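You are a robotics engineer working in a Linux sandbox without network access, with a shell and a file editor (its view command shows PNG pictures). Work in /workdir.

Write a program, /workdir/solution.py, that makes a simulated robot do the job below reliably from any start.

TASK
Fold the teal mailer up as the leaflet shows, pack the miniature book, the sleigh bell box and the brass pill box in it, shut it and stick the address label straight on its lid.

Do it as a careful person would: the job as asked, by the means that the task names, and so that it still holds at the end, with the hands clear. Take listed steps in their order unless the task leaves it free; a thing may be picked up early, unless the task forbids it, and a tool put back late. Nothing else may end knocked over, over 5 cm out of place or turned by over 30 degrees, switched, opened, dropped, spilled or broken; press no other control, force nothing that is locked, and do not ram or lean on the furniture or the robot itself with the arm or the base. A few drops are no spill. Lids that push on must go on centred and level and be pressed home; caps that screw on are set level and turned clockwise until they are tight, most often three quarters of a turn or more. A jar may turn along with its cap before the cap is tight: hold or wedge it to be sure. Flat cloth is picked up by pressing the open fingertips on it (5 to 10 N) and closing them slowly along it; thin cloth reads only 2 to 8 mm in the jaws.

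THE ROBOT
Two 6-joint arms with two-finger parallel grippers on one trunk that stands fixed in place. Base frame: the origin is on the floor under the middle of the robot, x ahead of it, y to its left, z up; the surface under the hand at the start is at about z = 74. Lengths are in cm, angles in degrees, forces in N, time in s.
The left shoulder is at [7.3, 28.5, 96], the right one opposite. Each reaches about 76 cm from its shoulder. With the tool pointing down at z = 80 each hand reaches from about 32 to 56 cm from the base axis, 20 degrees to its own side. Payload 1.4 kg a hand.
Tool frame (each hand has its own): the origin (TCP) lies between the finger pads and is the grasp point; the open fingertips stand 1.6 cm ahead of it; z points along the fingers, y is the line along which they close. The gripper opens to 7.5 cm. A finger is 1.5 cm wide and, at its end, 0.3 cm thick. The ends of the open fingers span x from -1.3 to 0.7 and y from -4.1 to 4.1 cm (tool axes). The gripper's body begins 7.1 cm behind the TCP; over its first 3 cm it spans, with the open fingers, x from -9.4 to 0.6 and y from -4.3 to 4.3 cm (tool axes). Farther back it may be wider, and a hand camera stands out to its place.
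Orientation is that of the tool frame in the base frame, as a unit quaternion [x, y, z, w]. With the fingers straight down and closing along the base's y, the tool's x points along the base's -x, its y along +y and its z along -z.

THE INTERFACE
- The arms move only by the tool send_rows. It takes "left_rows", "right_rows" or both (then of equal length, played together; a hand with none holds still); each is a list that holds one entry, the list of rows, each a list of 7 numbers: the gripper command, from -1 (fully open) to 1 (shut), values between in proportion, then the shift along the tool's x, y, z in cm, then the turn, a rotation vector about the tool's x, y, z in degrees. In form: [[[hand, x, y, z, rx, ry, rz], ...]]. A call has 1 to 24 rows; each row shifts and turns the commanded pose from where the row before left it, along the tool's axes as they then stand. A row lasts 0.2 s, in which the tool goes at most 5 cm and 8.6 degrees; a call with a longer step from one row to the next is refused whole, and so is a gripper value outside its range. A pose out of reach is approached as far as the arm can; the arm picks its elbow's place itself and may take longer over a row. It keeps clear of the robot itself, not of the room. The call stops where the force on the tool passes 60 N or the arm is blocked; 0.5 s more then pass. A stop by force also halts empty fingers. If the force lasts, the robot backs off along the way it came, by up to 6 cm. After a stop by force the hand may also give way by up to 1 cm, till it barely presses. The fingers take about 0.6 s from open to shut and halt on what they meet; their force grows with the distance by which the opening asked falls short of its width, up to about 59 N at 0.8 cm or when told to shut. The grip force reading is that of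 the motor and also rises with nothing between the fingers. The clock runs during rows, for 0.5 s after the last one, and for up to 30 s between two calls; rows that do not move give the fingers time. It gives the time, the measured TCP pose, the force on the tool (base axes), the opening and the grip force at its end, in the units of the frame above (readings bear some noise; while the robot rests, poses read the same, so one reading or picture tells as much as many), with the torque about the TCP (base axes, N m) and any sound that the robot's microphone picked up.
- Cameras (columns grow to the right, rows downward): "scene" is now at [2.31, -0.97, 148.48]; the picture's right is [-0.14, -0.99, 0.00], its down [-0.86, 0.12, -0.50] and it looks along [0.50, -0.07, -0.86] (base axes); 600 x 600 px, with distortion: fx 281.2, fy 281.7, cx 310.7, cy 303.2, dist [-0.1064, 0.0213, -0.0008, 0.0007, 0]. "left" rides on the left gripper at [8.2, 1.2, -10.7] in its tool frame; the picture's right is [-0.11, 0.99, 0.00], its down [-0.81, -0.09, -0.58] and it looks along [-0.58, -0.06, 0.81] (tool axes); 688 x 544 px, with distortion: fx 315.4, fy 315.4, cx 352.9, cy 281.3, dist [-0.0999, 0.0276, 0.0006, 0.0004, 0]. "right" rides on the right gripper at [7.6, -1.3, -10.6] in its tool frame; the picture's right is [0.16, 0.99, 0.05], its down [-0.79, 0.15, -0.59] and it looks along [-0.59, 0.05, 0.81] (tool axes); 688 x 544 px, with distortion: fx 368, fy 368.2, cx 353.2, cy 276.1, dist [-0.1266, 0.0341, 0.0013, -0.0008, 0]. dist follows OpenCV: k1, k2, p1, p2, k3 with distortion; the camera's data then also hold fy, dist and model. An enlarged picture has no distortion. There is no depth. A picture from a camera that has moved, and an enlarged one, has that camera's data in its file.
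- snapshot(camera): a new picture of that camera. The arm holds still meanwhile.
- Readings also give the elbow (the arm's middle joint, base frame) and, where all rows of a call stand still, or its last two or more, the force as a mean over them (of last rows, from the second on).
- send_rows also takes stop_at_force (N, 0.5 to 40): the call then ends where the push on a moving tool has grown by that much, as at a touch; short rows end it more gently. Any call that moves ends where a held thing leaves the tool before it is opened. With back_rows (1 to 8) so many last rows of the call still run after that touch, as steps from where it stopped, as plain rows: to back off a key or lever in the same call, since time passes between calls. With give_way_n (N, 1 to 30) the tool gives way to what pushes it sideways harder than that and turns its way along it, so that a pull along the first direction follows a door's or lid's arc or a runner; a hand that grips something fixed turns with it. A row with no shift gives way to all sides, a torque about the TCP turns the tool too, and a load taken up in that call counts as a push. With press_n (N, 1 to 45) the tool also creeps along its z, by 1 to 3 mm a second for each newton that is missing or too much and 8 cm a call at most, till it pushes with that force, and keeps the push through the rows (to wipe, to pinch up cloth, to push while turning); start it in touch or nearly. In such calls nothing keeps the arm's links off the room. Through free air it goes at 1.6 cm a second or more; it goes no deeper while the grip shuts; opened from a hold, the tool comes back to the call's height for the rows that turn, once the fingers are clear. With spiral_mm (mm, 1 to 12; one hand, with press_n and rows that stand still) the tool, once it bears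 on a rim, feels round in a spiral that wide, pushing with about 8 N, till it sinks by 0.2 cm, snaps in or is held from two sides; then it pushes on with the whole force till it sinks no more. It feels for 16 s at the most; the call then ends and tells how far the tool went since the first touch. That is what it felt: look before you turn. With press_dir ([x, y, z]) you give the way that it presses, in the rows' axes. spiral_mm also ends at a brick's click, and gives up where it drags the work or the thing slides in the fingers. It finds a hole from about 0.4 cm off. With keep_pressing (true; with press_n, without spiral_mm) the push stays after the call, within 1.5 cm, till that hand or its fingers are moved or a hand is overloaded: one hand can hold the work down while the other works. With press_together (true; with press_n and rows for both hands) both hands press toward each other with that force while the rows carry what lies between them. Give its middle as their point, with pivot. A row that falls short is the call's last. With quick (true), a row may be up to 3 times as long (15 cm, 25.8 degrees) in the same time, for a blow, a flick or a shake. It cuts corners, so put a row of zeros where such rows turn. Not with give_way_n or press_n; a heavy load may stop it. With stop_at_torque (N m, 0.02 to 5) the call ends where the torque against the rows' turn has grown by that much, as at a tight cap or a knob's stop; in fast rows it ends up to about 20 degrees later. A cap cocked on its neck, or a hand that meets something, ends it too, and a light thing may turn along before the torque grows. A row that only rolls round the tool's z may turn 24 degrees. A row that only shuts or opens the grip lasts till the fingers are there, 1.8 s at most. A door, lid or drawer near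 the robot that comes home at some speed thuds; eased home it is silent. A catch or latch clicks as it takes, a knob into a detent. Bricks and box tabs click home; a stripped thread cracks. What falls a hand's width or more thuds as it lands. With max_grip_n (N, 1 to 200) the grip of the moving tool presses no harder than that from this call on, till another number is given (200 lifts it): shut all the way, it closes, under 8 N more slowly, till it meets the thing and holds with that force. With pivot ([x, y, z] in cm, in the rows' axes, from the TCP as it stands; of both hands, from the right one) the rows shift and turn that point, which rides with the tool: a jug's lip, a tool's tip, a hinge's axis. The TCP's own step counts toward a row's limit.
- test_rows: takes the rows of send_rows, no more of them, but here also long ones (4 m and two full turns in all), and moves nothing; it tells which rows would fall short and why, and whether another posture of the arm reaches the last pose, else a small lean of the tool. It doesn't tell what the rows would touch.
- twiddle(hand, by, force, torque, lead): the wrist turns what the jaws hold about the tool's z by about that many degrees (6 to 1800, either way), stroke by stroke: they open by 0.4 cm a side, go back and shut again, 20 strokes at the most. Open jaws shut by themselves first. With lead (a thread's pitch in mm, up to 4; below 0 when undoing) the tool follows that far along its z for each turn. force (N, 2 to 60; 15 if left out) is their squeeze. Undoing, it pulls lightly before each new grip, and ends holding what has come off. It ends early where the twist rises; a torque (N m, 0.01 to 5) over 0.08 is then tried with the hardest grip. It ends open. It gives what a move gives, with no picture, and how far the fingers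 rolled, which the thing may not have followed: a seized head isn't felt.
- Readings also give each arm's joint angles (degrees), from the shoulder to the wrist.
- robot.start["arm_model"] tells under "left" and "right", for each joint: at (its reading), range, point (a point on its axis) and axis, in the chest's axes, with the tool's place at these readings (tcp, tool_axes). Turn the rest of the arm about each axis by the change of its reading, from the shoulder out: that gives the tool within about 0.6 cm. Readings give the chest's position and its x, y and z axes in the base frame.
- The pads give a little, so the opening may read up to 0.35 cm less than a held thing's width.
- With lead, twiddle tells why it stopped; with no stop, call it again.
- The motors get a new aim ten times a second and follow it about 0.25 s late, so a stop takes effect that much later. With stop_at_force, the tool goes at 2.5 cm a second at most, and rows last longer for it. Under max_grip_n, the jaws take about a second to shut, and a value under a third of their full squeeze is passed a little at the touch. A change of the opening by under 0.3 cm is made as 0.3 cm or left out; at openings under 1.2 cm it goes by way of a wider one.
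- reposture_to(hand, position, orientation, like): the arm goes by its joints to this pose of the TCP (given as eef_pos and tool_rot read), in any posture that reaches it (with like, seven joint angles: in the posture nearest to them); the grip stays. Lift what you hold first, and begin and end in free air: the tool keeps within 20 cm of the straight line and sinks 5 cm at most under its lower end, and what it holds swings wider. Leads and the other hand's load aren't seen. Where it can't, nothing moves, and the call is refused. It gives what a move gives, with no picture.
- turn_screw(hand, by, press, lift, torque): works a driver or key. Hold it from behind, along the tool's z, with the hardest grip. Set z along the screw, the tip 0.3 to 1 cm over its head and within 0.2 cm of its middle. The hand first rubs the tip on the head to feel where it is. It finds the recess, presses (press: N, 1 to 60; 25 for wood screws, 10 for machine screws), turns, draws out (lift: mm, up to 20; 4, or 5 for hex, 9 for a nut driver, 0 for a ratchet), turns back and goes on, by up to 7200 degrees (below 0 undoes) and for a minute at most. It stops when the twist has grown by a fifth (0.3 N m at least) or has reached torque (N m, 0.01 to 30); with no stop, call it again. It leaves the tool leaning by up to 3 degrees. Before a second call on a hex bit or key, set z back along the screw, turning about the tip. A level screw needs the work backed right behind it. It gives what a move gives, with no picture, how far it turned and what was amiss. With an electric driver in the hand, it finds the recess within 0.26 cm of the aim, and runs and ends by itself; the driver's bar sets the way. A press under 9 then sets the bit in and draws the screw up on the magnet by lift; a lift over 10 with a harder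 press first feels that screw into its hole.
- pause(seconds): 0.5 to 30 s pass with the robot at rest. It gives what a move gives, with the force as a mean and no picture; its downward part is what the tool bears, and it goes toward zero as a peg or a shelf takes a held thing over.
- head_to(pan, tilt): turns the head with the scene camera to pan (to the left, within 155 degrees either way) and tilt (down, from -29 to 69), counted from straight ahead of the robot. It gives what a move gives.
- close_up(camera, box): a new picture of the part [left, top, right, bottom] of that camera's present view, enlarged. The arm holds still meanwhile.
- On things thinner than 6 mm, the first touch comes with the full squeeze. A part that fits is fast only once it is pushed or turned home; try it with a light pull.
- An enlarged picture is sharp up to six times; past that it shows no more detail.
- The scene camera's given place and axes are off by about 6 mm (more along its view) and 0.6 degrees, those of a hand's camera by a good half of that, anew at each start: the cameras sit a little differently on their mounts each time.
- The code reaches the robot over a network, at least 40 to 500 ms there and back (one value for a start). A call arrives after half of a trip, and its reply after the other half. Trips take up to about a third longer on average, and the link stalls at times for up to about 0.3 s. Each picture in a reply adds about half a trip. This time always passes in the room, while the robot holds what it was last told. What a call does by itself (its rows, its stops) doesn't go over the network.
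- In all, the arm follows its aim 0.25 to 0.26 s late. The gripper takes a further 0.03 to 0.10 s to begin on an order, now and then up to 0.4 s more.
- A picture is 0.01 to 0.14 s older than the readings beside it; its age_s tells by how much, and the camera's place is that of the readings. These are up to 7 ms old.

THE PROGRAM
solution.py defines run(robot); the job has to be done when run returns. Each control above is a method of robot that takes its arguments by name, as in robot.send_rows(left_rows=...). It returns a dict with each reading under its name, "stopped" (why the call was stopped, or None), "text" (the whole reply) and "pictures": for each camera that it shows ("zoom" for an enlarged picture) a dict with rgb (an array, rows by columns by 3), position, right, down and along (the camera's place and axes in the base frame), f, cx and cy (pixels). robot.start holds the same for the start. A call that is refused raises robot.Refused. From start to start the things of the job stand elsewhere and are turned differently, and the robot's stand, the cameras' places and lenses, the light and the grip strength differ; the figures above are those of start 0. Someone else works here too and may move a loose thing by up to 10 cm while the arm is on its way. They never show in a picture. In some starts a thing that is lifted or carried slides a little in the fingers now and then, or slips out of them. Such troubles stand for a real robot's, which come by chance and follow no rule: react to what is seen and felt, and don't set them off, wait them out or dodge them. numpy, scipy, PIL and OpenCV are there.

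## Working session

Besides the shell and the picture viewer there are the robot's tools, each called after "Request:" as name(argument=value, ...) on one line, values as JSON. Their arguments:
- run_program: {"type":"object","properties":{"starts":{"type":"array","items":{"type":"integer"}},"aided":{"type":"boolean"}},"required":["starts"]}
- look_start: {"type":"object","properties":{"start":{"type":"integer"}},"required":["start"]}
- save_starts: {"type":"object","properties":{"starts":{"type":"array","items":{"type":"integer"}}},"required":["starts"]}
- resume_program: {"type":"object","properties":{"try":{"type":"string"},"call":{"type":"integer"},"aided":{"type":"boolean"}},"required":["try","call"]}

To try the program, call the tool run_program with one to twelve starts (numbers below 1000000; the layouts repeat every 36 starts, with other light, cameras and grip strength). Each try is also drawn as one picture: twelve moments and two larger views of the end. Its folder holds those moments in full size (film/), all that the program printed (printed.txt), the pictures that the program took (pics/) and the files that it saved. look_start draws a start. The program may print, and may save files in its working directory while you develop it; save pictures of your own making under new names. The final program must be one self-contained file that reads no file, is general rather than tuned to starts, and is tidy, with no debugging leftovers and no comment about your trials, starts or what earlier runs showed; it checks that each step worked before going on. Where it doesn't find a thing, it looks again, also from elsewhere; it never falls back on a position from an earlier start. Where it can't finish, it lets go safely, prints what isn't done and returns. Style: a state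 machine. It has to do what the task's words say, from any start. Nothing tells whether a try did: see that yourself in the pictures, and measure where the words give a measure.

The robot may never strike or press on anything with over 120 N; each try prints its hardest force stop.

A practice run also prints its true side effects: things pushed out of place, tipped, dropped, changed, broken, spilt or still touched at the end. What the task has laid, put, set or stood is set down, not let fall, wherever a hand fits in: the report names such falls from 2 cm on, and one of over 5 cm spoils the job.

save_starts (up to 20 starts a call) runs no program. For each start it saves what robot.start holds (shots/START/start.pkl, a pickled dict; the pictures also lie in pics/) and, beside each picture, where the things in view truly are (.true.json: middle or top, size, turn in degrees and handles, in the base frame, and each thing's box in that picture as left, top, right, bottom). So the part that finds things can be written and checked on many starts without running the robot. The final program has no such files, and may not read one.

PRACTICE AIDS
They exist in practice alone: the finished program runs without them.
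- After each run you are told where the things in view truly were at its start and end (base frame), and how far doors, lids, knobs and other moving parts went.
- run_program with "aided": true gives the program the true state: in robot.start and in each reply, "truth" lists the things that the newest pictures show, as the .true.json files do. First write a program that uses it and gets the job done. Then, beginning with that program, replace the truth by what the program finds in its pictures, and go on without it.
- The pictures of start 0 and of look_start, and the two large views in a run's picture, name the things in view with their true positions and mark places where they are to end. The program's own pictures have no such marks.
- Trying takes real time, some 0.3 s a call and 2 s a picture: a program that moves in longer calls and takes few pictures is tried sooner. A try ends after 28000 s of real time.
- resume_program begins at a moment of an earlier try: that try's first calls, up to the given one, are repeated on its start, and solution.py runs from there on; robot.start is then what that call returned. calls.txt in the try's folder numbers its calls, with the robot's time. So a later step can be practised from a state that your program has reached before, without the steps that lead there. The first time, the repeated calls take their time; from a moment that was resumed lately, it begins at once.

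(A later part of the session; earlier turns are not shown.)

```bash
cd /workdir && cat src/g_fold.py
```

```text
class Folding(Handling):
    """The steps that turn the blank into an open box."""

    def pry_wing(self, thrust):
        """Bends the lid's right wing up by the friction of a fingertip on its edge, easing the thrust as it rises."""
        arm, crease, R = self.rig.right, Crease(("wing", 1), {}, 19.6), turn(Y, 8) @ hand((0, -28), 78)
        spot, angle = fingertip(R, X, 5.5), max(self.mailer.angles["wing", 1], 0)

        def edge(out, up, inward=0.0, down=0.0):
            return self.station(crease.at(0, WING + out, up - CARD), R, 5.5, -inward * X - down * Z, spot)

        def lifted(a, out=0.0, inward=0.0, up=0.0):
            return self.station(hinge + (WING + out) * crease.out(a), R, 5.5, up * crease.out(a + 90) - inward * crease.out(a), spot)

        def fingertip_now():
            return apply(inv(self.mailer.T) @ arm.pose(), spot)

        self.swing({arm: edge(1.0, 4.0)})
        self.work(arm, [edge(0.9, 0.45), edge(0.8, 0, 0, 1)], 3)
        self.work(arm, [edge(-0.2, 0, 2.5, down) for down in (1, 1, 1, 2)], 1.5)
        self.work(arm, [edge(-0.2, 0, thrust - 1, down) for down in (3.5, 3.5, 2, 1)], 3)
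        self.feel('pushed', arm)
        hinge, up = fingertip_now() - WING * crease.out(angle), 0.5
        for _ in range(18):
            self.work(arm, [lifted(angle + 4, 0, np.interp(angle, (14, 26), (thrust, 5.5)), up)] * 2, 3)
            chord = fingertip_now() - hinge
            self.feel(f'up {up:.1f} {angle:.0f}', arm)
            if abs(np.linalg.norm(chord) - WING) > 0.8:
                break
            before, angle = angle, math.degrees(math.atan2(chord[2], chord[0]))
            up += 0.6 * (angle - before < 6)
            if angle > 44:
                break
        self.peek(f'pry {angle:.0f}', arm)
        self.work(arm, [edge(-0.8, 3.0, 1.5), edge(0.7, 3.6), edge(1.0, 6.0)], 4)

    def lift_wing(self):
        """Leaves the lid's right wing raised far enough for the fingers to take hold of it."""
        wing = ("wing", 1)
        self.look({"front": (0, 100), "back": (0, 100), wing: (-10, 110)})
        if self.mailer.angles["back"] < 10 and self.mailer.angles[wing] < 15:
            self.pin(self.rig.left, (-5, 17), hand((-25, -28), 75))
            for thrust in (9.5, 11.0, 12.0, 12.0):
                self.pry_wing(thrust if self.mailer.angles[wing] < 4 else 5.5)
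                self.look({wing: (0, 110)}, arms=[self.rig.right])
                if self.mailer.angles[wing] >= 15:
                    break
            self.withdraw(-1)
        return self.mailer.angles["back"] >= 10 or self.mailer.angles[wing] >= 15

    def on_wing(self, back, depth=2.3, opening=0.0, push=0.0, tip=0.0):
        """The right hand's station on the lid's wing, with the blank tipped up about its front crease."""
        wing, skew = (np.interp(back + tip, (0, 30, 60, 90, 115, 140), row)
                      for row in ((29, 27, 20, 10, -2, -16), (-15, -12, -2, 10, 17, 22)))
        places = folded({"back": back, "lid": 3 * push, ("wing", 1): wing + tip / 10})
        R = places["wing", 1][:3, :3] @ pointing(turn(Z, skew) @ X, Y)
        point = apply(places["wing", 1], (14.05 - depth, 18.6, CARD / 2))
        R = max((turn(Z, -swerve) @ R for swerve in range(0, 25, 3)),
                key=lambda R: min(self.rig.right.joints_for(self.station(point, R).pose)[1], 8))
        tipped = about(-HALF_WIDE * Y, X, tip)
        return self.station(apply(tipped, point), tipped[:3, :3] @ R, opening, push * (tipped @ places["lid"])[:3, 2])

    def pinch_wing(self, back):
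        arm, wing = self.rig.right, ("wing", 1)
        slope = max(np.interp(back, (0, 60), (30, 12)), self.mailer.angles[wing] - 12)
        R = turn(X, back) @ turn(Y, -slope) @ pointing(turn(Z, np.interp(back, (20, 90), (-15, 10))) @ X, Y)
        edge = Crease(wing, self.mailer.angles, 18.1).at(self.mailer.angles[wing], WING, -0.55 - 0.8 * (back > 10))

        def near(depth, opening):
            return self.station(edge + depth * R[:, 2], R, opening, spot=fingertip(R, turn(X, back) @ -Z, opening))

        self.swing({arm: near(-3, 3.0)})
        self.work(arm, [near(-1, 3.0), near(2.2, 3.0)], 3)
        self.rig.move({arm: [near(2.2, 1.2), *[self.on_wing(back)] * 6]}, 2, max_grip_n=18)
        self.peek('pinched', arm)
        if arm.opening < 0.1:
            raise Trouble("the fingers miss the lid's wing")

    def release_wing(self, back):
        self.rig.move({self.rig.right: [self.on_wing(back, opening=2.5)] * 4 + [self.on_wing(back, -3, 2.5)]}, 6, max_grip_n=200)

    def crease_front(self):
        """Pins the front wall and tips the rest of the blank up by the wing, which leaves the wall a little raised."""
        arm = self.rig.right
        if self.mailer.angles["front"] < 14:
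            self.pin(self.rig.left, (-3, -7.8), hand((-22, -10), 30), force=22)
            self.pinch_wing(0)
            top = 42 + 4 * self.attempt
            self.work(arm, [self.on_wing(7 * share, push=1.3 * share, tip=tip)
                            for share, tip in ((0.5, 6), (1, 14), (1, 24), (1, 33), (1, top))], 5)
            self.peek('tipped', arm)
            self.rig.wait(3)
            self.work(arm, [self.on_wing(3, tip=30), self.on_wing(0, tip=20)], 5)
            self.withdraw(-1)
            self.rig.move({arm: [self.on_wing(0, tip=tip) for tip in (10, 0)]}, 5)
            self.release_wing(0)
            self.withdraw(1)
            self.look({"front": (0, 60), ("wing", 1): (15, 40)}, 3)
        return self.mailer.angles["front"] >= 12

    def raise_front(self):
        arm, start = self.rig.right, self.mailer.angles["front"]
        crease, R = Crease("front", {}, 2.5), hand((20, -16), 180)

        def on(a, gap=0.0, push=0.0):
            shaft, overlap = max(a, 74), np.interp(a, (70, 130), (2.1, 1.1))
            point = crease.at(a, 6.24) - overlap * crease.out(shaft) - 0.35 * crease.out(shaft + 90) - gap * Y
            return self.station(np.r_[point[:2], max(point[2], 0.3)], R, 0.0, push * crease.out(max(a + 90, 140)))

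        if start <= 68:
            self.pin(self.rig.left, (1, 4.5), hand((-40, -3), 75), force=24)
            self.swing({arm: raised(on(start, 1.5), 4)})
            self.work(arm, [on(start, 1.2), on(start)], 4)
            self.work(arm, [on(a, push=5.5 + 0.5 * self.attempt) for a in np.linspace(start + 3, 141, 11)], 3)
            self.peek('over', arm)
            self.rig.wait(15)
            self.work(arm, [on(a) for a in range(140, 59, -20)] + [backed(on(60), 5)], 6)
            self.withdraw(1, -1)
            self.look({"front": (0, 110)})
        return self.mailer.angles["front"] > 68

    def raise_back(self):
        arm, back = self.rig.right, max(self.mailer.angles["back"], 0)
        self.pin(self.rig.left, (-4, -1), hand((-25, -22), 85))
        self.pinch_wing(back)
        self.work(arm, [self.on_wing(max(angle, back), push=2.6) for angle in (8, 20, 30, 45, 60, 78)], 5)
        self.peek(78, arm)
        self.work(arm, [self.on_wing(60, push=1), self.on_wing(max(42, back))], 5)
        self.mailer.angles.update({"back": max(42, back), ("wing", 1): 19})
        self.withdraw(-1)
        self.pin(self.rig.left, (-21.8, -0.6), hand((-17, 0), 0), OPEN, 30)
        self.work(arm, [self.on_wing(max(angle, back), push=2.3) for angle in (55, 70, 85, 100, 115, 128, 139)], 5)
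        self.peek(139, arm)
        self.rig.wait(12)
        self.work(arm, [self.on_wing(angle) for angle in (130, 115, 100, 85)], 6)
        self.release_wing(85)
        self.mailer.angles["back"] = 78
        self.withdraw(1, -1)
        self.look({"front": (50, 110), "back": (0, 110), ("wing", 1): (-20, 40)}, 3)
        return self.mailer.angles["back"] > 64

    def push_ear(self, ear, over):
        """Swings an ear to an angle, holds it there and lets it spring back."""
        (kind, s), arm, start = ear, self.arms[ear[1]], self.mailer.angles[ear]
        front = kind == "front ear"
        crease = Crease(ear, self.mailer.angles, -7.0 if front else 7.0)
        leans = ((40, -12, 98), (55, -8, 120)) if front else ((35, 5, 93), (50, -33, 53))

        def on(angle, gap=0.0, force=0.0, radius=4.3):
            R = sided(s, *(np.interp(angle, (0, 160), pair) for pair in zip(*leans)))
            return self.station(crease.at(angle, radius, -0.6 - gap), R, 0.0, force * crease.out(angle + 90))

        self.swing({arm: raised(on(start, 1.0, radius=8), 3)})
        self.work(arm, [on(start, 1.0), on(start)], 6)
        self.work(arm, [on(angle, force=1.5) for angle in np.linspace(start + 12, over, 8)], 4)
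        self.rig.wait(5)
        self.work(arm, [on(angle) for angle in np.linspace(over - 15, 70, 4)] + [backed(on(70), 7)], 7)

    def fold_ears(self, s):
        ears = {("front ear", s): 152, ("back ear", s): 162}
        self.pin(self.arms[-s], (-2.5 * s, -1), sided(-s, 0, -25), 5.0)
        for ear, over in ears.items():
            if self.mailer.angles[ear] < 80:
                self.push_ear(ear, over)
                self.mailer.angles[ear] = 92
        self.withdraw(s, -s)
        self.look({"front": (50, 100), "back": (50, 100), **dict.fromkeys(ears, (0, 130))})
        return all(self.mailer.angles[ear] >= 80 for ear in ears)

    def behind_flap(self, s, angle, radius=10.3, force=0.0):
        """The shut fingertips' station on a circle about a side flap's lowest crease."""
        crease, R = Crease(("outer", s), {}, -0.3), sided(s, np.interp(angle, (20, 110), (38, 20)), -22)
        return self.station(crease.at(angle, radius), R, 0.0, force * crease.out(angle + 90))

    def look_at_side(self, s):
        self.look({("outer", s): (0, 92), ("top", s): (0, 100), ("inner", s): (0, 110)})

    def raise_flap(self, s):
        """Tips the box up by its front wall, gets the other hand's fingertips under a side flap and bends that up."""
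        arm, holder, on = self.arms[s], self.arms[-s], partial(self.behind_flap, s)
        self.look_at_side(s)
        if self.mailer.angles["outer", s] < 25:
            self.grip_front(-s)
            self.swing({arm: on(20, 16.5)})
            self.rig.move({holder: [self.on_front(-s, tip=4.5)] * 3, arm: [on(15, 15.5), on(3, 14.2), on(4, 12.0)]}, 4)
            self.peek('under', arm)
            self.rig.move({holder: [self.on_front(-s, tip=4.5), self.on_front(-s, down=6.0)],
                           arm: [on(12, 11.0, 0.5), on(25, force=1.5)]}, 3)
            self.work(arm, [on(angle, force=1.5) for angle in (35, 50, 65, 80, 92)], 4)
            self.peek('bent', arm)
            self.work(arm, [on(70), on(45), on(25, 15)], 8)
            self.release_front(-s)
            self.withdraw(s)
            self.look_at_side(s)
        return self.mailer.angles["outer", s] >= 25

    def press_ears(self, s):
        """Stands the front and back walls upright by pressing the fingers' flanks down on the two ears of one side."""
        arm, walls = self.arms[s], ("front", "back")

        def spots(angles, along):
            places = folded({**self.mailer.angles, **dict(zip(walls, angles))})
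            x, y = np.array([12.42, 11.76]) + along * np.array([2.48, -1.36])
            return [apply(places[wall + " ear", s], (s * x, way * y, CARD / 2)) for wall, way in zip(walls, (-1, 1))]

        def on(angles, force=0.0, lift=0.0):
            near, far = spots(angles, along)
            R = turn(np.cross(Y, unit(far - near)), math.degrees(1)) @ sided(s, 45, 0, 0)
            return self.station((near + far) / 2 + (lift - 0.025 * force) * Z, R, np.linalg.norm(far - near) - 0.25, -force * Z, FLANK)

        start, goal, force = np.array([self.mailer.angles[wall] for wall in walls]), np.full(2, 88.0), 16.0
        along = next((t for t in np.arange(0.3, 1, 0.02) if np.linalg.norm(np.subtract(*spots(start, t))) < 7.6), 1.0)
        self.swing({arm: on(start, lift=7)})
        self.rig.move({arm: [on(start, lift=1.0)]})
        self.rig.move({arm: [on(start + share * (goal - start), share * force) for share in np.linspace(0, 1, 9)]}, 2)
        for _ in range(4):
            self.peek(f'pressed {force:.0f}', arm)
            self.look(dict.fromkeys(walls, (60, 100)), arms=self.arms.values())
            lack = 88 - np.array([self.mailer.angles[wall] for wall in walls])
            if not 2.5 < np.abs(lack).max() < 13:
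                break
            goal, force = np.minimum(goal + 0.7 * lack, 95), min(force + 1.2 * lack.mean(), 27)
            self.rig.move({arm: [on(goal, force)] * 5}, 2)
        if np.abs(lack).max() > 7:
            raise Trouble("the front and back walls do not stand upright")

    def roll_side(self, s):
        """Stands a side wall up and rolls its inner half over the ears, while the other hand holds the mailer."""
        arm, self.rig.clicks = self.arms[s], 0

        def rolling(angle, lean, gap=9.0):
            top, radius = min(angle - 12, 90), np.interp(angle, (62, 85, 102, 135, 150), (3.6, 2.4, 2.0, 3.0, 4.2))
            force = 13 / (radius + 0.3)
            roll = Crease(("inner", s), {("outer", s): 89, ("top", s): top}, -0.3)
            point, R = roll.at(angle - top, radius, -0.15), sided(s, lean, -25)
            opening = min(OPEN, (HALF_LONG + CARD / 2 + gap - s * point[0]) / math.cos(math.radians(lean)))
            return self.station(point, R, opening, force * roll.out(angle - top + 90) * [angle < 90, 1, 1], fingertip(R, -s * X, opening))

        def gathering(angle, force=0.0):
            crease, R = Crease(("outer", s), {}, -0.3), sided(s, np.interp(angle, (40, 89), (45, 18)), -25)
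            return self.station(crease.at(angle, 5.0, -0.2), R, OPEN, force * crease.out(angle + 90), fingertip(R, s * X, OPEN))

        def pinching(opening, lean, down=0.0):
            R = sided(s, -lean, -25)
            return self.station((10.1 * s, -0.3, 1.1), R, opening, 0.1 * lean * s * X - down * Z, fingertip(R, s * X, max(opening, 1.1)))

        def palming(lift, force=0.0, opening=0.0):
            return self.station((EAR_X * s, -3.0, 6.8 + lift), sided(s, 0, -46), opening, -force * Z, PALM)

        start = self.mailer.angles["outer", s]
        if self.mailer.angles["top", s] + self.mailer.angles["inner", s] > 70:
            self.swing({arm: raised(gathering(start - 25), 7)})
            self.work(arm, [gathering(start - 25), gathering(start - 5)], 6)
            self.work(arm, [gathering(angle, 2.5) for angle in np.linspace(start + 5, 89, 4)], 3)
        else:
            self.swing({arm: self.behind_flap(s, start - 15, 13)})
            self.work(arm, [self.behind_flap(s, angle, force=force) for angle, force in np.linspace((start - 10, 0), (108, 1.2), 6)], 4)
            self.work(arm, [rolling(62, 20)], 1.5)
            self.work(arm, [rolling(75, 24), rolling(85, 27), rolling(85, 27, 0)], 3)
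        self.peek('rolling', arm)
        self.work(arm, [rolling(102, 24, 0), rolling(118, 15, 0), rolling(135, 6, 0.1)], 2)
        self.peek('135', arm)
        self.work(arm, [rolling(150, 1, 0.2), *[pinching(3.6, 2, 2.5)] * 3], 2)
        self.peek('low', arm)
        for force in (22, 36, 60):
            self.rig.move({arm: [pinching(0.0, lean, 1) for lean in np.repeat([2, -5, 2], [6, 2, 4])]}, 1, max_grip_n=force)
            self.peek('squeezed', arm)
            if arm.opening < 1.15:
                break
        else:
            raise Trouble("a side wall does not roll over")
        self.mailer.angles.update({"front": 89, "back": 90, ("outer", s): 90, ("top", s): 90, ("inner", s): 90,
                                   ("front ear", s): 90, ("back ear", s): 90})
        for force in (10, 2):
            self.rig.move({arm: [pinching(0.0, 2, 1)] * 6}, 2, max_grip_n=force)
        self.rig.move({arm: [palming(0.5)]}, 2)
        self.peek('leaned', arm)
        for force in (3, 10, 17, 24):
            self.rig.move({arm: [palming(-0.02 * force, force)] * 4}, 2, PALM)
            self.peek(f'palm {force} {apply(inv(self.mailer.T) @ arm.pose(), PALM).round(1)}', arm)
        self.rig.move({arm: [palming(0), *[palming(0.3, opening=2.5)] * 4, palming(2, opening=4), palming(8, opening=4)]}, 5, PALM, max_grip_n=200)
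        self.peek('released', arm)
        self.withdraw(s, -s)

    def first_side(self):
        self.look({(ear, s): (70, 120) for ear in ("front ear", "back ear") for s in (-1, 1)})
        self.look({"front": (50, 100), "back": (50, 100)})
        self.press_ears(-1)
        self.roll_side(1)
        return self.seat(1)

    def second_side(self):
        self.pin(self.rig.right, (5.5, -0.5), sided(1, 10, -23))
        self.roll_side(-1)
        return self.seat(-1)

    def seat(self, s):
        """Presses a rolled wall down so that its tabs go through the floor; tells whether they hold."""
        def top(along, z, force=0):
            return self.station((s * 9.25, along, z), sided(s, -3, -20, 180), 0.0, -force * Z)

        self.look()
        self.swing({self.arms[s]: top(-0.3, 12)})
        self.rig.move({self.arms[s]: [top(-0.3, 7.4)]})
        self.rig.move({self.arms[s]: [top(-0.3, 6.5, 10)] * 3 + [top(-0.3, 6.1, 22)] * 5}, 2)
        self.rig.move({self.arms[s]: [top(-0.3, 6.7), top(-0.3, 11)]})
        self.withdraw(s)
        self.look_at_side(s)
        log('clicks', self.rig.clicks)
        angles = self.mailer.angles
        if self.rig.clicks < 2 and (angles["outer", s] < 82 or angles["top", s] + angles["inner", s] < 170):
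            return False
        angles.update({("outer", s): 90, ("top", s): 93, ("inner", s): 86})
        return True

    def on_wall(self, s, opening, height=3.0):
        """A hand's station astride the finished wall of its side."""
        return self.station((s * EAR_X, -0.3, height), sided(s, 0, -25), opening)

    def on_front(self, s, opening=0.0, height=3.4, tip=0.0, down=0.0):
        """A hand's station astride the front wall, with the box tipped toward that hand's side."""
        angle, tipped = min(self.mailer.angles["front"], 90), about(20 * s * X, s * Y, tip)
        R = tipped[:3, :3] @ turn(X, 90 - angle) @ sided(s, 20, 0, 180)
        return self.station(apply(tipped, Crease("front", {}, -1.8 * s).at(angle, height)), R, opening, -down * Z)

    def grip_front(self, s):
        arm = self.arms[s]
        self.swing({arm: self.on_front(s, 4.5, 11)})
        self.rig.move({arm: [self.on_front(s, 4.5)]}, 6)
        self.rig.move({arm: [self.on_front(s)] * 8}, max_grip_n=22)
        self.peek('gripped', arm)
        if not 0.1 < arm.opening < 0.8:
            raise Trouble("the fingers miss the front wall")

    def release_front(self, s):
        self.rig.move({self.arms[s]: [self.on_front(s), *[self.on_front(s, 4.0)] * 5, self.on_front(s, 4.0, 11)]}, max_grip_n=200)
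        self.withdraw(s)

    def slide_box(self, span, room):
        """Takes the box by its front wall and slides it, facing the robot, to where it has room."""
        goal = self.work_place(40.5, span, room)
        if not self.lies_at(goal, 1.2):
            self.grip_front(1)
            self.mailer.T = goal
            self.rig.move({self.rig.right: [self.on_front(1)] * 4}, 5)
            self.release_front(1)
            self.look()
        return self.lies_at(goal, 2)
```

```bash
cd /workdir && cat src/f_job.py src/h_pack.py src/i_lid.py
```

```text
def hand(lean=(0, 0), heading=0.0):
    """Fingers down with the gripper's bulge toward the heading, the top leaning by degrees toward (x, y)."""
    return turn([-lean[1], lean[0], 0], 1.0) @ turn(Z, heading) @ DOWN


def tip_at(point, R, spot=TIP):
    """The tool pose that puts a spot of the hand at a point."""
    return pose(R, point - R @ spot)


def polar(size, degrees):
    return size * np.array([math.cos(math.radians(degrees)), math.sin(math.radians(degrees))])


def backed(station, distance):
    """A station drawn back along the fingers."""
    return Station(station.pose @ pose(p=-distance * Z), station.opening)


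def raised(station, height):
    return Station(pose(p=height * Z) @ station.pose, station.opening)


TABLE = block((-200, 200), (-200, 200), (-10, 0))
# Where a hand looks at the blank from: shift from its middle, lean and heading, as for the right hand.
VIEWS = (((0, 0, 14), (-10, -5), 20), ((-6, -6, 10), (0, 0), -20), ((-9, -10, 8), (-20, -20), -50),
         ((6, -10, 7), (-5, 10), 0), ((12, 0, 12), (-25, -10), 30), ((3, 7, 6), (-10, -25), 60),
         ((-5, 6, 10), (10, -20), 95), ((-12, 0, 6), (-25, 0), 120), ((-6, -8, 6), (15, -10), 80),
         ((-10, -3, 7), (0, -35), 10))


class Bench:
    """What the robot knows of its work, and the moves and looks that all steps share."""

    def __init__(self, robot):
        self.rig = Rig(robot)
        self.arms = self.rig.arms
        self.scene = self.mailer = self.label = None
        self.table, self.fixtures, self.attempt = 74.0, {}, 0

    def obstacles(self, arm=None, place=None):
        """The table, the mailer at its own or another place, what stands around and, for an arm, the other hand."""
        boxes = [(pose(p=self.table * Z), TABLE), *self.fixtures.values()]
        if self.mailer:
            place = self.mailer.T if place is None else place
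            boxes += zip((place @ T for T in folded(self.mailer.angles).values()), OUTLINES)
        if arm:
            other = self.arms[-arm.side]
            boxes += [(other.aim, block((-10, 1.5), (-5.5, 5.5), (-21, -4))),
                      (other.aim, other.camera_at + block((-8, 3), (-3, 3), (-3, 3)))]
        return Boxes(boxes)

    def swing(self, goals, speed=18.0):
        """Brings hands to their stations or plain poses through free air."""
        ways = {}
        for arm, goal in goals.items():
            T, grip, _ = goal if isinstance(goal, Station) else Station(goal)
            grip = arm.grip if grip is None else grip
            end, spare = arm.joints_for(arm.within_reach(T))
            if spare < 0.5:
                raise Trouble(f"the {arm.name} hand cannot reach its station (joints {end.round()})")
            ways[arm] = [Station(arm.at(q), grip, np.zeros(3)) for q in arm.way(end, grip, self.obstacles(arm), speed)]
        rows = max(map(len, ways.values()))
        self.rig.follow({arm: way + way[-1:] * (rows - len(way)) for arm, way in ways.items()})

    def rest(self, *arms):
        """Takes hands up and aside, out of the head's view."""
        self.swing({arm: pose(hand((-15, 10 * arm.side)), (28, -47 * arm.side, 103)) for arm in arms})
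        for arm in arms:
            if arm.adrift:
                log('anchor', arm.name, arm.reading[:3, 3])
                self.rig.anchor(arm)
                log('anchored', arm.reading[:3, 3])

    def overview(self):
        """An enlarged picture of the mailer from the head."""
        pixels = self.scene.project(np.vstack([*map(apply, self.mailer.places(), OUTLINES)]))
        middle, half = (pixels.min(0) + pixels.max(0)) / 2, np.ptp(pixels, axis=0).max() / 2 + 18
        return self.rig.picture(box=np.clip([*middle - half, *middle + half], 0, len(self.scene.rgb)))

    def look(self, ranges=(), slide=1.5, arms=()):
        """Measures the mailer's place and angles anew; ranges bound the creases that may have moved."""
        T, angles, results = self.mailer.T, self.mailer.angles, []
        for lost in (False, True):
            self.mailer.T, self.mailer.angles = T, dict(angles)
            if lost:
                search_mailer(self.mailer, self.rig.picture(), 16, range(-48, 49, 8))
            pictures = [self.overview(), *map(self.rig.picture, arms)]
            expected, matched = track_mailer(self.mailer, pictures, slide, dict(ranges))
            log('tipshift', *[self.mailer.T[:3, :3].T @ (apply(p.T @ inv(p.arm.mount()), TIP) - apply(p.arm.pose(), TIP)) for p in pictures[1:]]) if arms else 0
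            log('LOOK', self.mailer.T[:2, 3].round(1), round(rotvec(self.mailer.T)[2], 1), fmt({k: self.mailer.angles[k] for k in ranges}, -1), f'{matched.sum()}/{expected.sum():.0f}', *[f'{nm(n)}:{b}/{a:.0f}' for n, a, b in zip(NAMES, expected, matched) if n in ranges and b < .5 * a], '| true', truth_text())
            results.append((matched.sum() - 0.2 * expected.sum(), self.mailer.T, self.mailer.angles))
            if matched.sum() >= 0.45 * expected.sum():
                return
        merit, self.mailer.T, self.mailer.angles = max(results, key=lambda result: result[0])
        if merit < 0:
            self.mailer.T, self.mailer.angles = T, angles
            raise Trouble("the mailer is lost from sight")

    def turn_head(self, pan, tilt):
        self.rig.take(self.rig.robot.head_to(pan=pan, tilt=tilt))
        self.scene = self.rig.picture()

    def find_blank(self):
        """Finds the flat blank, and by its known shape the table's height and the head camera's aim."""
        self.rest(*self.arms.values())
        self.turn_head(*((0, 62), (20, 55), (-20, 55))[self.attempt % 3])
        mailer = Mailer(pose(p=(42, 0, self.table)))
        if search_mailer(mailer, self.scene, 32, range(0, 360, 8)) < 0.45:
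            return False
        self.mailer = mailer
        view = self.overview()
        given = view.T
        expected, matched, _ = fit_mailer(mailer, [view], 3.0, {}, [(1.5, 0.7)], (2.5, 1.5, 0.8, 0.4, 0.2))
        shift = pose(p=given[:3, 3] - view.T[:3, 3])
        mailer.T = shift @ mailer.T
        log('blank', mailer.T[:3, 3], rotvec(mailer.T)[2], matched.sum(), expected.sum(), truth_text())
        if matched.sum() < 0.4 * expected.sum():
            return False
        self.table, self.rig.scene_mount = mailer.T[2, 3], inv(given) @ shift @ view.T
        return True

    def find_label(self, picture):
        """Finds the label on its feeder in a picture from the head."""
        rough, _ = match_label(picture, pose(p=(42, 28, self.table + FEEDER_HIGH)), 36, 0.4, range(-180, 1, 10))
        self.label, match = match_label(picture, rough, 2, 0.2, [*map(sum, product(range(0, 360, 90), range(-9, 10, 3)))])
        self.fixtures["feeder"] = self.label, np.vstack([FEEDER, LABEL])
        log('label', self.label[:3, 3], rotvec(self.label)[2], match, true_of('address label'))
        return match > 0.33

    def survey(self):
        """Finds what stands around the blank: the label's feeder, the tray and the open carton."""
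        if self.attempt:
            self.turn_head(*((12, 58), (-12, 58), (0, 52))[self.attempt % 3])
            self.look()
        self.scene = picture = self.rig.picture()
        tops = [find_thing(picture, thing, pose(p=(42, -30, self.table + 2)), 34, 0.25) for thing in THINGS]
        middles = [found[0][:2, 3] for found in tops if found]
        if len(middles) < 2:
            return False
        self.fixtures["tray"] = find_tray(picture, pose(p=(*np.mean(middles, 0), self.table)))
        T, match = find_carton(picture, pose(p=(64, 34, self.table)))
        if match > 0.45:
            self.fixtures["carton"] = T, CARTON
        log({k: (T[:2, 3].round(1), round(rotvec(T)[2])) for k, (T, _) in self.fixtures.items()}, match, true_of('order tray'))
        return self.find_label(picture)

    def sight(self, arm, slack=1.5, reaches=()):
        """Refines an arm's calibration by its camera's view of the mailer, whose angles may be off by some degrees."""
        self.rig.wait()
        picture = self.rig.picture(arm)
        expected, matched, spread = fit_mailer(self.mailer, [picture], 0.0, dict.fromkeys(NAMES[1:], slack),
                                               [(2.0, 5.0)], (*reaches, 0.8, 0.4, 0.2, 0.2))
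        log(arm.name, int(expected.sum()), matched.sum(), 'miss', picture.T[:3, 3] - (arm.pose() @ arm.mount())[:3, 3]); before = apply(arm.pose(), TIP)
        if matched.sum() > max(80, 0.4 * expected.sum()):
            arm.sightings.append((arm.kinematics.solve(arm.reading)[0], arm.play(), picture.T, spread[-6:, -6:]))
            arm.calibrate()
            arm.aim = arm.pose()
        log('sight', arm.name, int(expected.sum()), matched.sum(), apply(picture.T @ inv(arm.mount()), TIP) - before, apply(arm.pose(), TIP) - before) if slack else 0
        return picture

    def calibrate(self, s):
        """Looks at the blank from many poses with one hand and fits that arm's errors."""
        arm, pictures, place = self.arms[s], [], self.mailer.T
        arm.sightings, arm.errors, arm.camera_at = [], 0 * arm.errors, arm.given_mount[:3, 3]
        arm.aim, obstacles = arm.pose(), self.obstacles()
        for shift, lean, heading in VIEWS:
            middle = apply(place, (0, 5, 0)) + np.multiply(shift, (1, s, 1))
            views = [arm.within_reach(pose(hand(np.multiply(lean, (1, s)), s * heading * share), middle + extra), TIP, 6, 50)
                     for extra in (0, 4 * X, 5 * Z, 9 * X, 5 * (X + Z + s * Y), 14 * X) for share in (1, 0.6)]
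            self.swing({arm: Station(max(views, key=lambda T: min(arm.room(T, obstacles), 3)), OPEN)})
            pictures.append(self.sight(arm, 0.0, (4.0, 3.0, 2.0) * (len(arm.sightings) < 2) + (1.5,)))
        for _ in range(3):
            arm.camera_at = sight_fingertips(arm, pictures)
            arm.calibrate()
        log(len(arm.sightings), 'camera', arm.camera_at - arm.given_mount[:3, 3], 'zeros', arm.errors[:6].round(1))
        self.rest(arm)
        self.look()
        return len(arm.sightings) >= 6 and apart(place, self.mailer.T)[0] < 0.4


IN_VIEW = np.array([2.0, 0.0, 8.0])
PADS = TIP - 0.8 * Z


class Packing(Folding):
    """Packs the things in a row: the pill box in the middle, the others on either side of it."""

    pill_radius = 2.3

    def spot(self, thing):
        """Where the head sees a thing's top, in the box or on the table."""
        top = pose(p=(0, 0, thing.high + 0.5))
        for pan, tilt, middle in ((0, 62, -30), (-15, 55, -35), (0, 62, 10)):
            found = (find_thing(self.overview(), thing, self.mailer.T @ top, 10, 0.15)
                     or find_thing(self.rig.picture(), thing, pose(p=(44, middle, self.table)) @ top, 34, 0.25))
            if found:
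                log('at', thing.name, apply(inv(self.mailer.T), found[0][:3, 3])[:2])
                return found[0]
            self.turn_head(pan, tilt)
        raise Trouble(f"the {thing.name} is not to be seen")

    def inspect(self, thing, top):
        """A thing's pose and width as the right hand's camera sees it from above."""
        arm = self.rig.right
        obstacles, sight = self.obstacles(arm), unit(IN_VIEW - arm.camera_at)
        for _ in range(3):
            views = [arm.within_reach(top @ tip_at(0, turn(Z, heading) @ hand((20, 0)), IN_VIEW), IN_VIEW, 10, 60)
                     for heading in (0, 180, 30, 210, -30, 150, 60, 240, -60, 120, 90, -90)]
            view = max(views, key=lambda T: min(arm.room(T, obstacles), 3) - round(10 * T[2, :3] @ sight, 1))
            self.swing({arm: Station(view, OPEN)})
            self.rig.wait()
            found = find_thing(self.rig.picture(arm), thing, top, 15, 0.08)
            if not found:
                break
            log(thing.name, found[0][:2, 3], rotvec(found[0])[2], found[1], true_of(thing.name))
            if apart(top, found[0])[0] < 3:
                return found
            top = found[0]
        raise Trouble(f"the {thing.name} does not show in the hand's camera")

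    def pick(self, thing, top):
        """Grips a thing across its width and lifts it; gives the lean of the hand that holds it."""
        arm, row = self.rig.right, None
        if thing is PILL_BOX:
            row = self.mailer.T[:3, 1] if self.boxed(top) else (self.spot(BOOK) - self.spot(BELL_BOX))[:3, 3]
        top, width = self.inspect(thing, top)
        if thing is PILL_BOX:
            top, width = pose(pointing(Z, row) @ DOWN, top[:3, 3]), 5.0
        obstacles = self.obstacles(arm)

        def grasp(heading, lean, tilt, lift=0.0):
            R = top[:3, :3] @ turn(Z, heading) @ turn(X, tilt) @ hand((-lean, 0))
            return tip_at((*top[:2, 3], self.table + 1.4 + lift), R, PADS)

        def merit(option):
            room = min(2.5, *(arm.room(grasp(*option, lift), obstacles) for lift in (0, 4)))
            return room + 0.01 * option[1] - 0.08 * abs(option[2]) - 0.001 * apart(arm.aim, grasp(*option))[1]

        option = max(product((0, 180), (28, 20, 10, 0, -10), (0, -5, 5, -10, 10)), key=merit)
        at = partial(grasp, *option)
        self.swing({arm: Station(at(4), min(width + 1.6, OPEN))})
        self.rig.move({arm: [at(1), Station(at(-0.2), None, -1.5 * Z)]}, 3)
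        lift = (arm.pose() - at(0))[2, 3]
        self.peek(f'down {option} {merit(option):.1f} {lift:.2f}', arm)
        if lift < 1.2:
            self.rig.move({arm: [at(lift), *[Station(at(lift + 0.1), 0.0)] * 7]}, max_grip_n=10)
        self.rig.move({arm: [at(4)]}, 4)
        if not 3.3 < arm.opening < width + 1:
            raise Trouble(f"the {thing.name} is not in the fingers")
        return option[1]

    def stow(self, thing, side, lean):
        """Carries the held thing into the box and sets it on the floor, in the middle or to one side."""
        arm, width = self.rig.right, self.rig.right.opening + 0.1
        depth, back = (0.9, 35) if side else (-1.6, 26)
        droop = 0.55 * thing.long * abs(math.sin(math.radians(back - lean)))
        if not side:
            self.pill_radius = width / 2

        def at(out, lift, tilt=14, opening=None, force=0.0, nearer=0.0):
            point = (side * (self.pill_radius + width / 2 + out), depth - nearer, CARD + 0.9 + 0.04 * tilt * abs(side) + lift)
            return self.station(point, turn(Y, -side * tilt) @ sided(1, 0, -back), opening, -force * Z, PADS)

        if not self.boxed(arm.aim):
            beside = self.station((17, -1, 5.5 + droop), sided(1, 0, -back), spot=PADS)
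            self.swing({arm: beside}, 10)
            self.rig.move({arm: [raised(beside, 4)]})
        self.rig.move({arm: [at(0.6, HIGH + 1.5 + droop, nearer=1.0)]})
        self.peek('over', arm)
        if arm.opening < 3:
            raise Trouble(f"the {thing.name} slipped from the fingers")
        self.rig.move({arm: [at(0.6, 4 + droop), at(0.6, 1 + droop), at(0.6, 0, force=2), at(0, 0, 8, force=1.5)]}, 3)
        self.peek('set', arm)
        self.rig.move({arm: [at(0, 0, 8, width + 0.6)] * 4 + [at(0, 2.5, 8), at(-0.5, HIGH + 1.5, 8, nearer=0.5),
                             at(-0.5, HIGH + 4, 8, nearer=depth + 3)]}, 4, max_grip_n=200)

    def boxed(self, T, across=9.0, depth=6.0):
        return (np.abs(apply(inv(self.mailer.T), T[:3, 3])[:2]) < (across, depth)).all()

    def pack(self, thing, side):
        limits = (7, 4.5) if self.attempt > 2 else (5.9, 2) if side else (1.2, 3.4)
        self.look()
        top = self.spot(thing)
        if not self.boxed(top, *limits):
            self.stow(thing, side, self.pick(thing, top))
            self.withdraw(1)
            self.look()
            top = self.spot(thing)
        return self.boxed(top, *limits)


class Closing(Packing):
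    """Folds the lid's wings and tuck flap and shuts the lid with all three inside."""

    def pin_wall(self, s):
        """Holds the box down by the top of a side wall, clear of the lid's wing."""
        if self.arms[s].push[2] >= 0:
            self.pin(self.arms[s], (9.2 * s, -2, HIGH + CARD), sided(s, 30, -16))

    def fold_wing(self, s):
        arm, wing = self.arms[s], ("wing", s)

        def facing(azimuth):
            return turn(Z, -s * azimuth) @ sided(s, 55, 0, 180)

        def gripping(angle, opening=0.0):
            return self.station(crease.at(angle, 2.6), facing(angle), opening)

        def on(angle, gap=0.0, force=0.0):
            return self.station(crease.at(angle, 4.4, -0.5 - gap), facing(np.interp(angle, (50, 160), (20, 70))), 0.0,
                                force * crease.out(angle + 90))

        self.look({"lid": (-20, 50), wing: (-20, 130)})
        if self.mailer.angles[wing] > 90:
            return True
        crease = Crease(wing, self.mailer.angles, 17.9)
        self.pin_wall(-s)
        if self.mailer.angles[wing] < 40:
            self.swing({arm: backed(gripping(5, 3.0), 7)})
            self.work(arm, [gripping(5, 3.0)], 6)
            self.rig.move({arm: [gripping(5)] * 6}, max_grip_n=30)
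            self.work(arm, [gripping(angle) for angle in range(15, 96, 10)], 5)
            self.work(arm, [gripping(70), gripping(60, 2.5), gripping(60, 2.5), backed(gripping(60, 2.5), 6)], 6)
        else:
            self.swing({arm: backed(on(35, 1), 4)})
        self.work(arm, [backed(on(35, 1), 4), on(35, 1), on(50)], 8)
        self.work(arm, [on(angle, force=np.interp(angle, (60, 160), (0.5, 2.5))) for angle in np.linspace(65, 165, 7)], 4)
        self.peek('over', arm)
        self.rig.wait(3)
        self.work(arm, [on(angle) for angle in (140, 110, 80)] + [backed(on(70), 6)], 7)
        self.mailer.angles[wing] = 95
        self.withdraw(s, -s)
        self.look({"lid": (-20, 50), wing: (0, 130)})
        return self.mailer.angles[wing] > 86

    def fold_tuck(self):
        arm = self.rig.right

        def gripping(lid, tuck, opening=0.0):
            place = folded({**self.mailer.angles, "lid": lid, "tuck": tuck})["tuck"]
            return self.station(apply(place, (3.0, TUCK_Y + 2.8, CARD / 2)),
                                place[:3, :3] @ pointing(turn(Z, -15) @ Y, -X), opening)

        self.look({"tuck": (-10, 110)})
        lid, tuck = self.mailer.angles["lid"], self.mailer.angles["tuck"] + 10
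        if tuck > 50:
            return True
        self.pin_wall(-1)
        self.swing({arm: backed(gripping(lid, tuck, OPEN), 6)})
        self.work(arm, [gripping(lid, tuck, OPEN)], 6)
        self.rig.move({arm: [gripping(lid, tuck)] * 8}, max_grip_n=35)
        self.peek('gripped', arm)
        self.work(arm, [gripping(lid - 0.13 * angle, angle) for angle in np.linspace(tuck + 10, 95, 9)], 5)
        self.peek('bent', arm)
        self.rig.wait(2)
        self.work(arm, [gripping(lid - 7, 75), gripping(lid, 55), *[gripping(lid, 55, 3.0)] * 2, backed(gripping(lid, 55, 3.0), 7)], 6)
        self.mailer.angles["tuck"] = 52
        self.withdraw(1)
        self.look({"tuck": (-10, 110)})
        return self.mailer.angles["tuck"] > 35

    def lower_lid(self):
        arm, crease = self.rig.right, Crease("lid", self.mailer.angles, np.clip(self.mailer.T[1, 3] - 4, -6, 2))

        def on(angle, force=0.0):
            return self.station(crease.at(angle, 9.6, -0.15), sided(1, 28, -8), 0.0, force * crease.out(angle + 90), TIP_CORNER * [1, 0, 1])

        start = self.mailer.angles["lid"] - 8
        self.pin_wall(-1)
        self.swing({arm: raised(on(start), 6)})
        self.work(arm, [on(start)], 6)
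        self.work(arm, [on(angle, 2.5) for angle in np.linspace(start + 12, 68, 6)], 3)
        self.peek('lowered', arm)
        self.work(arm, [on(50), on(35), raised(on(30), 6)], 6)
        self.mailer.angles["lid"] = 35
        self.withdraw(1)
        self.look({"lid": (0, 60)})
        return self.mailer.angles["lid"] > 22

    def close_lid(self):
        arm = self.rig.right

        def astride(lid, tuck, force=0.0):
            """One fingertip on the tuck flap, the other just over the lid."""
            places = folded({**self.mailer.angles, "lid": lid, "tuck": tuck})
            rear, front = apply(places["lid"], (-4.5, TUCK_Y - 2.2, -0.3)), apply(places["tuck"], (-4.5, TUCK_Y + 3.6, 0))
            slope = math.degrees(math.atan2(rear[2] - front[2], rear[1] - front[1]))
            R, opening = turn(X, max(slope, 0)) @ sided(1, 28, 0, 180), np.linalg.norm(rear - front)
            return self.station(front, R, opening, force * places["tuck"][:3, :3] @ (0, 0.4, 1), fingertip(R, -Y, opening))

        def pressing(lid, lean, opening, force):
            R = turn(X, lean) @ sided(1, 28, 0, 180)
            point = apply(folded({**self.mailer.angles, "lid": lid})["lid"], (-4.5, TUCK_Y - 2.2, 0))
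            return self.station(point, R, opening, -force * Z, fingertip(R, Y, opening))

        lid, tuck = self.mailer.angles["lid"], self.mailer.angles["tuck"]
        self.pin_wall(-1)
        self.swing({arm: raised(astride(lid, tuck), 5)})
        self.work(arm, [raised(astride(lid, tuck), 1)], 5)
        self.work(arm, [astride(lid, tuck), astride(52, tuck + 5, 1.3)], 3)
        self.steer(arm, [*(astride(53, angle, force) for angle, force in np.linspace((tuck + 15, 2.2), (112, 4), 5)),
                         astride(55, 113, 4), astride(62, 113, 4), astride(68, 111, 4), *[astride(71, 108, 3.5)] * 2], 2)
        if (arm.pose() - arm.aim)[2, 3] > 0.9:
            self.work(arm, [astride(53, 108, 2), astride(48, 65), raised(astride(48, 60), 5)], 3)
            self.mailer.angles["tuck"] = 58
            self.withdraw(1)
            self.look({"lid": (20, 60)})
            return False
        self.steer(arm, [pressing(74, 42, 4.0, 3), pressing(77, 30, 4.5, 3.5), pressing(82, 15, 5, 4), pressing(90, 8, 5, 5)], 1.5)
        self.work(arm, [pressing(93, 8, 5, 9)], 2)
        self.peek('shut', arm)
        self.rig.wait(3)
        self.work(arm, [raised(pressing(90, 8, 5, 0), 6)], 5)
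        self.mailer.angles.update({"lid": 90, "tuck": 90, ("wing", 1): 92, ("wing", -1): 92})
        self.withdraw(-1)
        return self.is_shut()

    def is_shut(self):
        """Sights along the top of the box from its side: no teal may show above the walls."""
        arm = self.rig.right
        self.swing({arm: self.station((13.5, -2, 5), sided(1, 45, 0, 180), OPEN)})
        self.rig.wait()
        picture = self.rig.picture(arm)
        spots = apply(self.mailer.T, block((WING_X,), np.linspace(-4, 0, 9), (HIGH + CARD + 0.9,)))
        teal = sample(teal_of(picture), picture.project(spots)[None])[..., 1] > 0.22
        log('teal above', teal.mean(), truth_text())
        self.withdraw(1)
        if teal.mean() > 0.3:
            self.mailer.angles["tuck"] = 60
            self.look({"lid": (20, 62)})
        return teal.mean() <= 0.3
```

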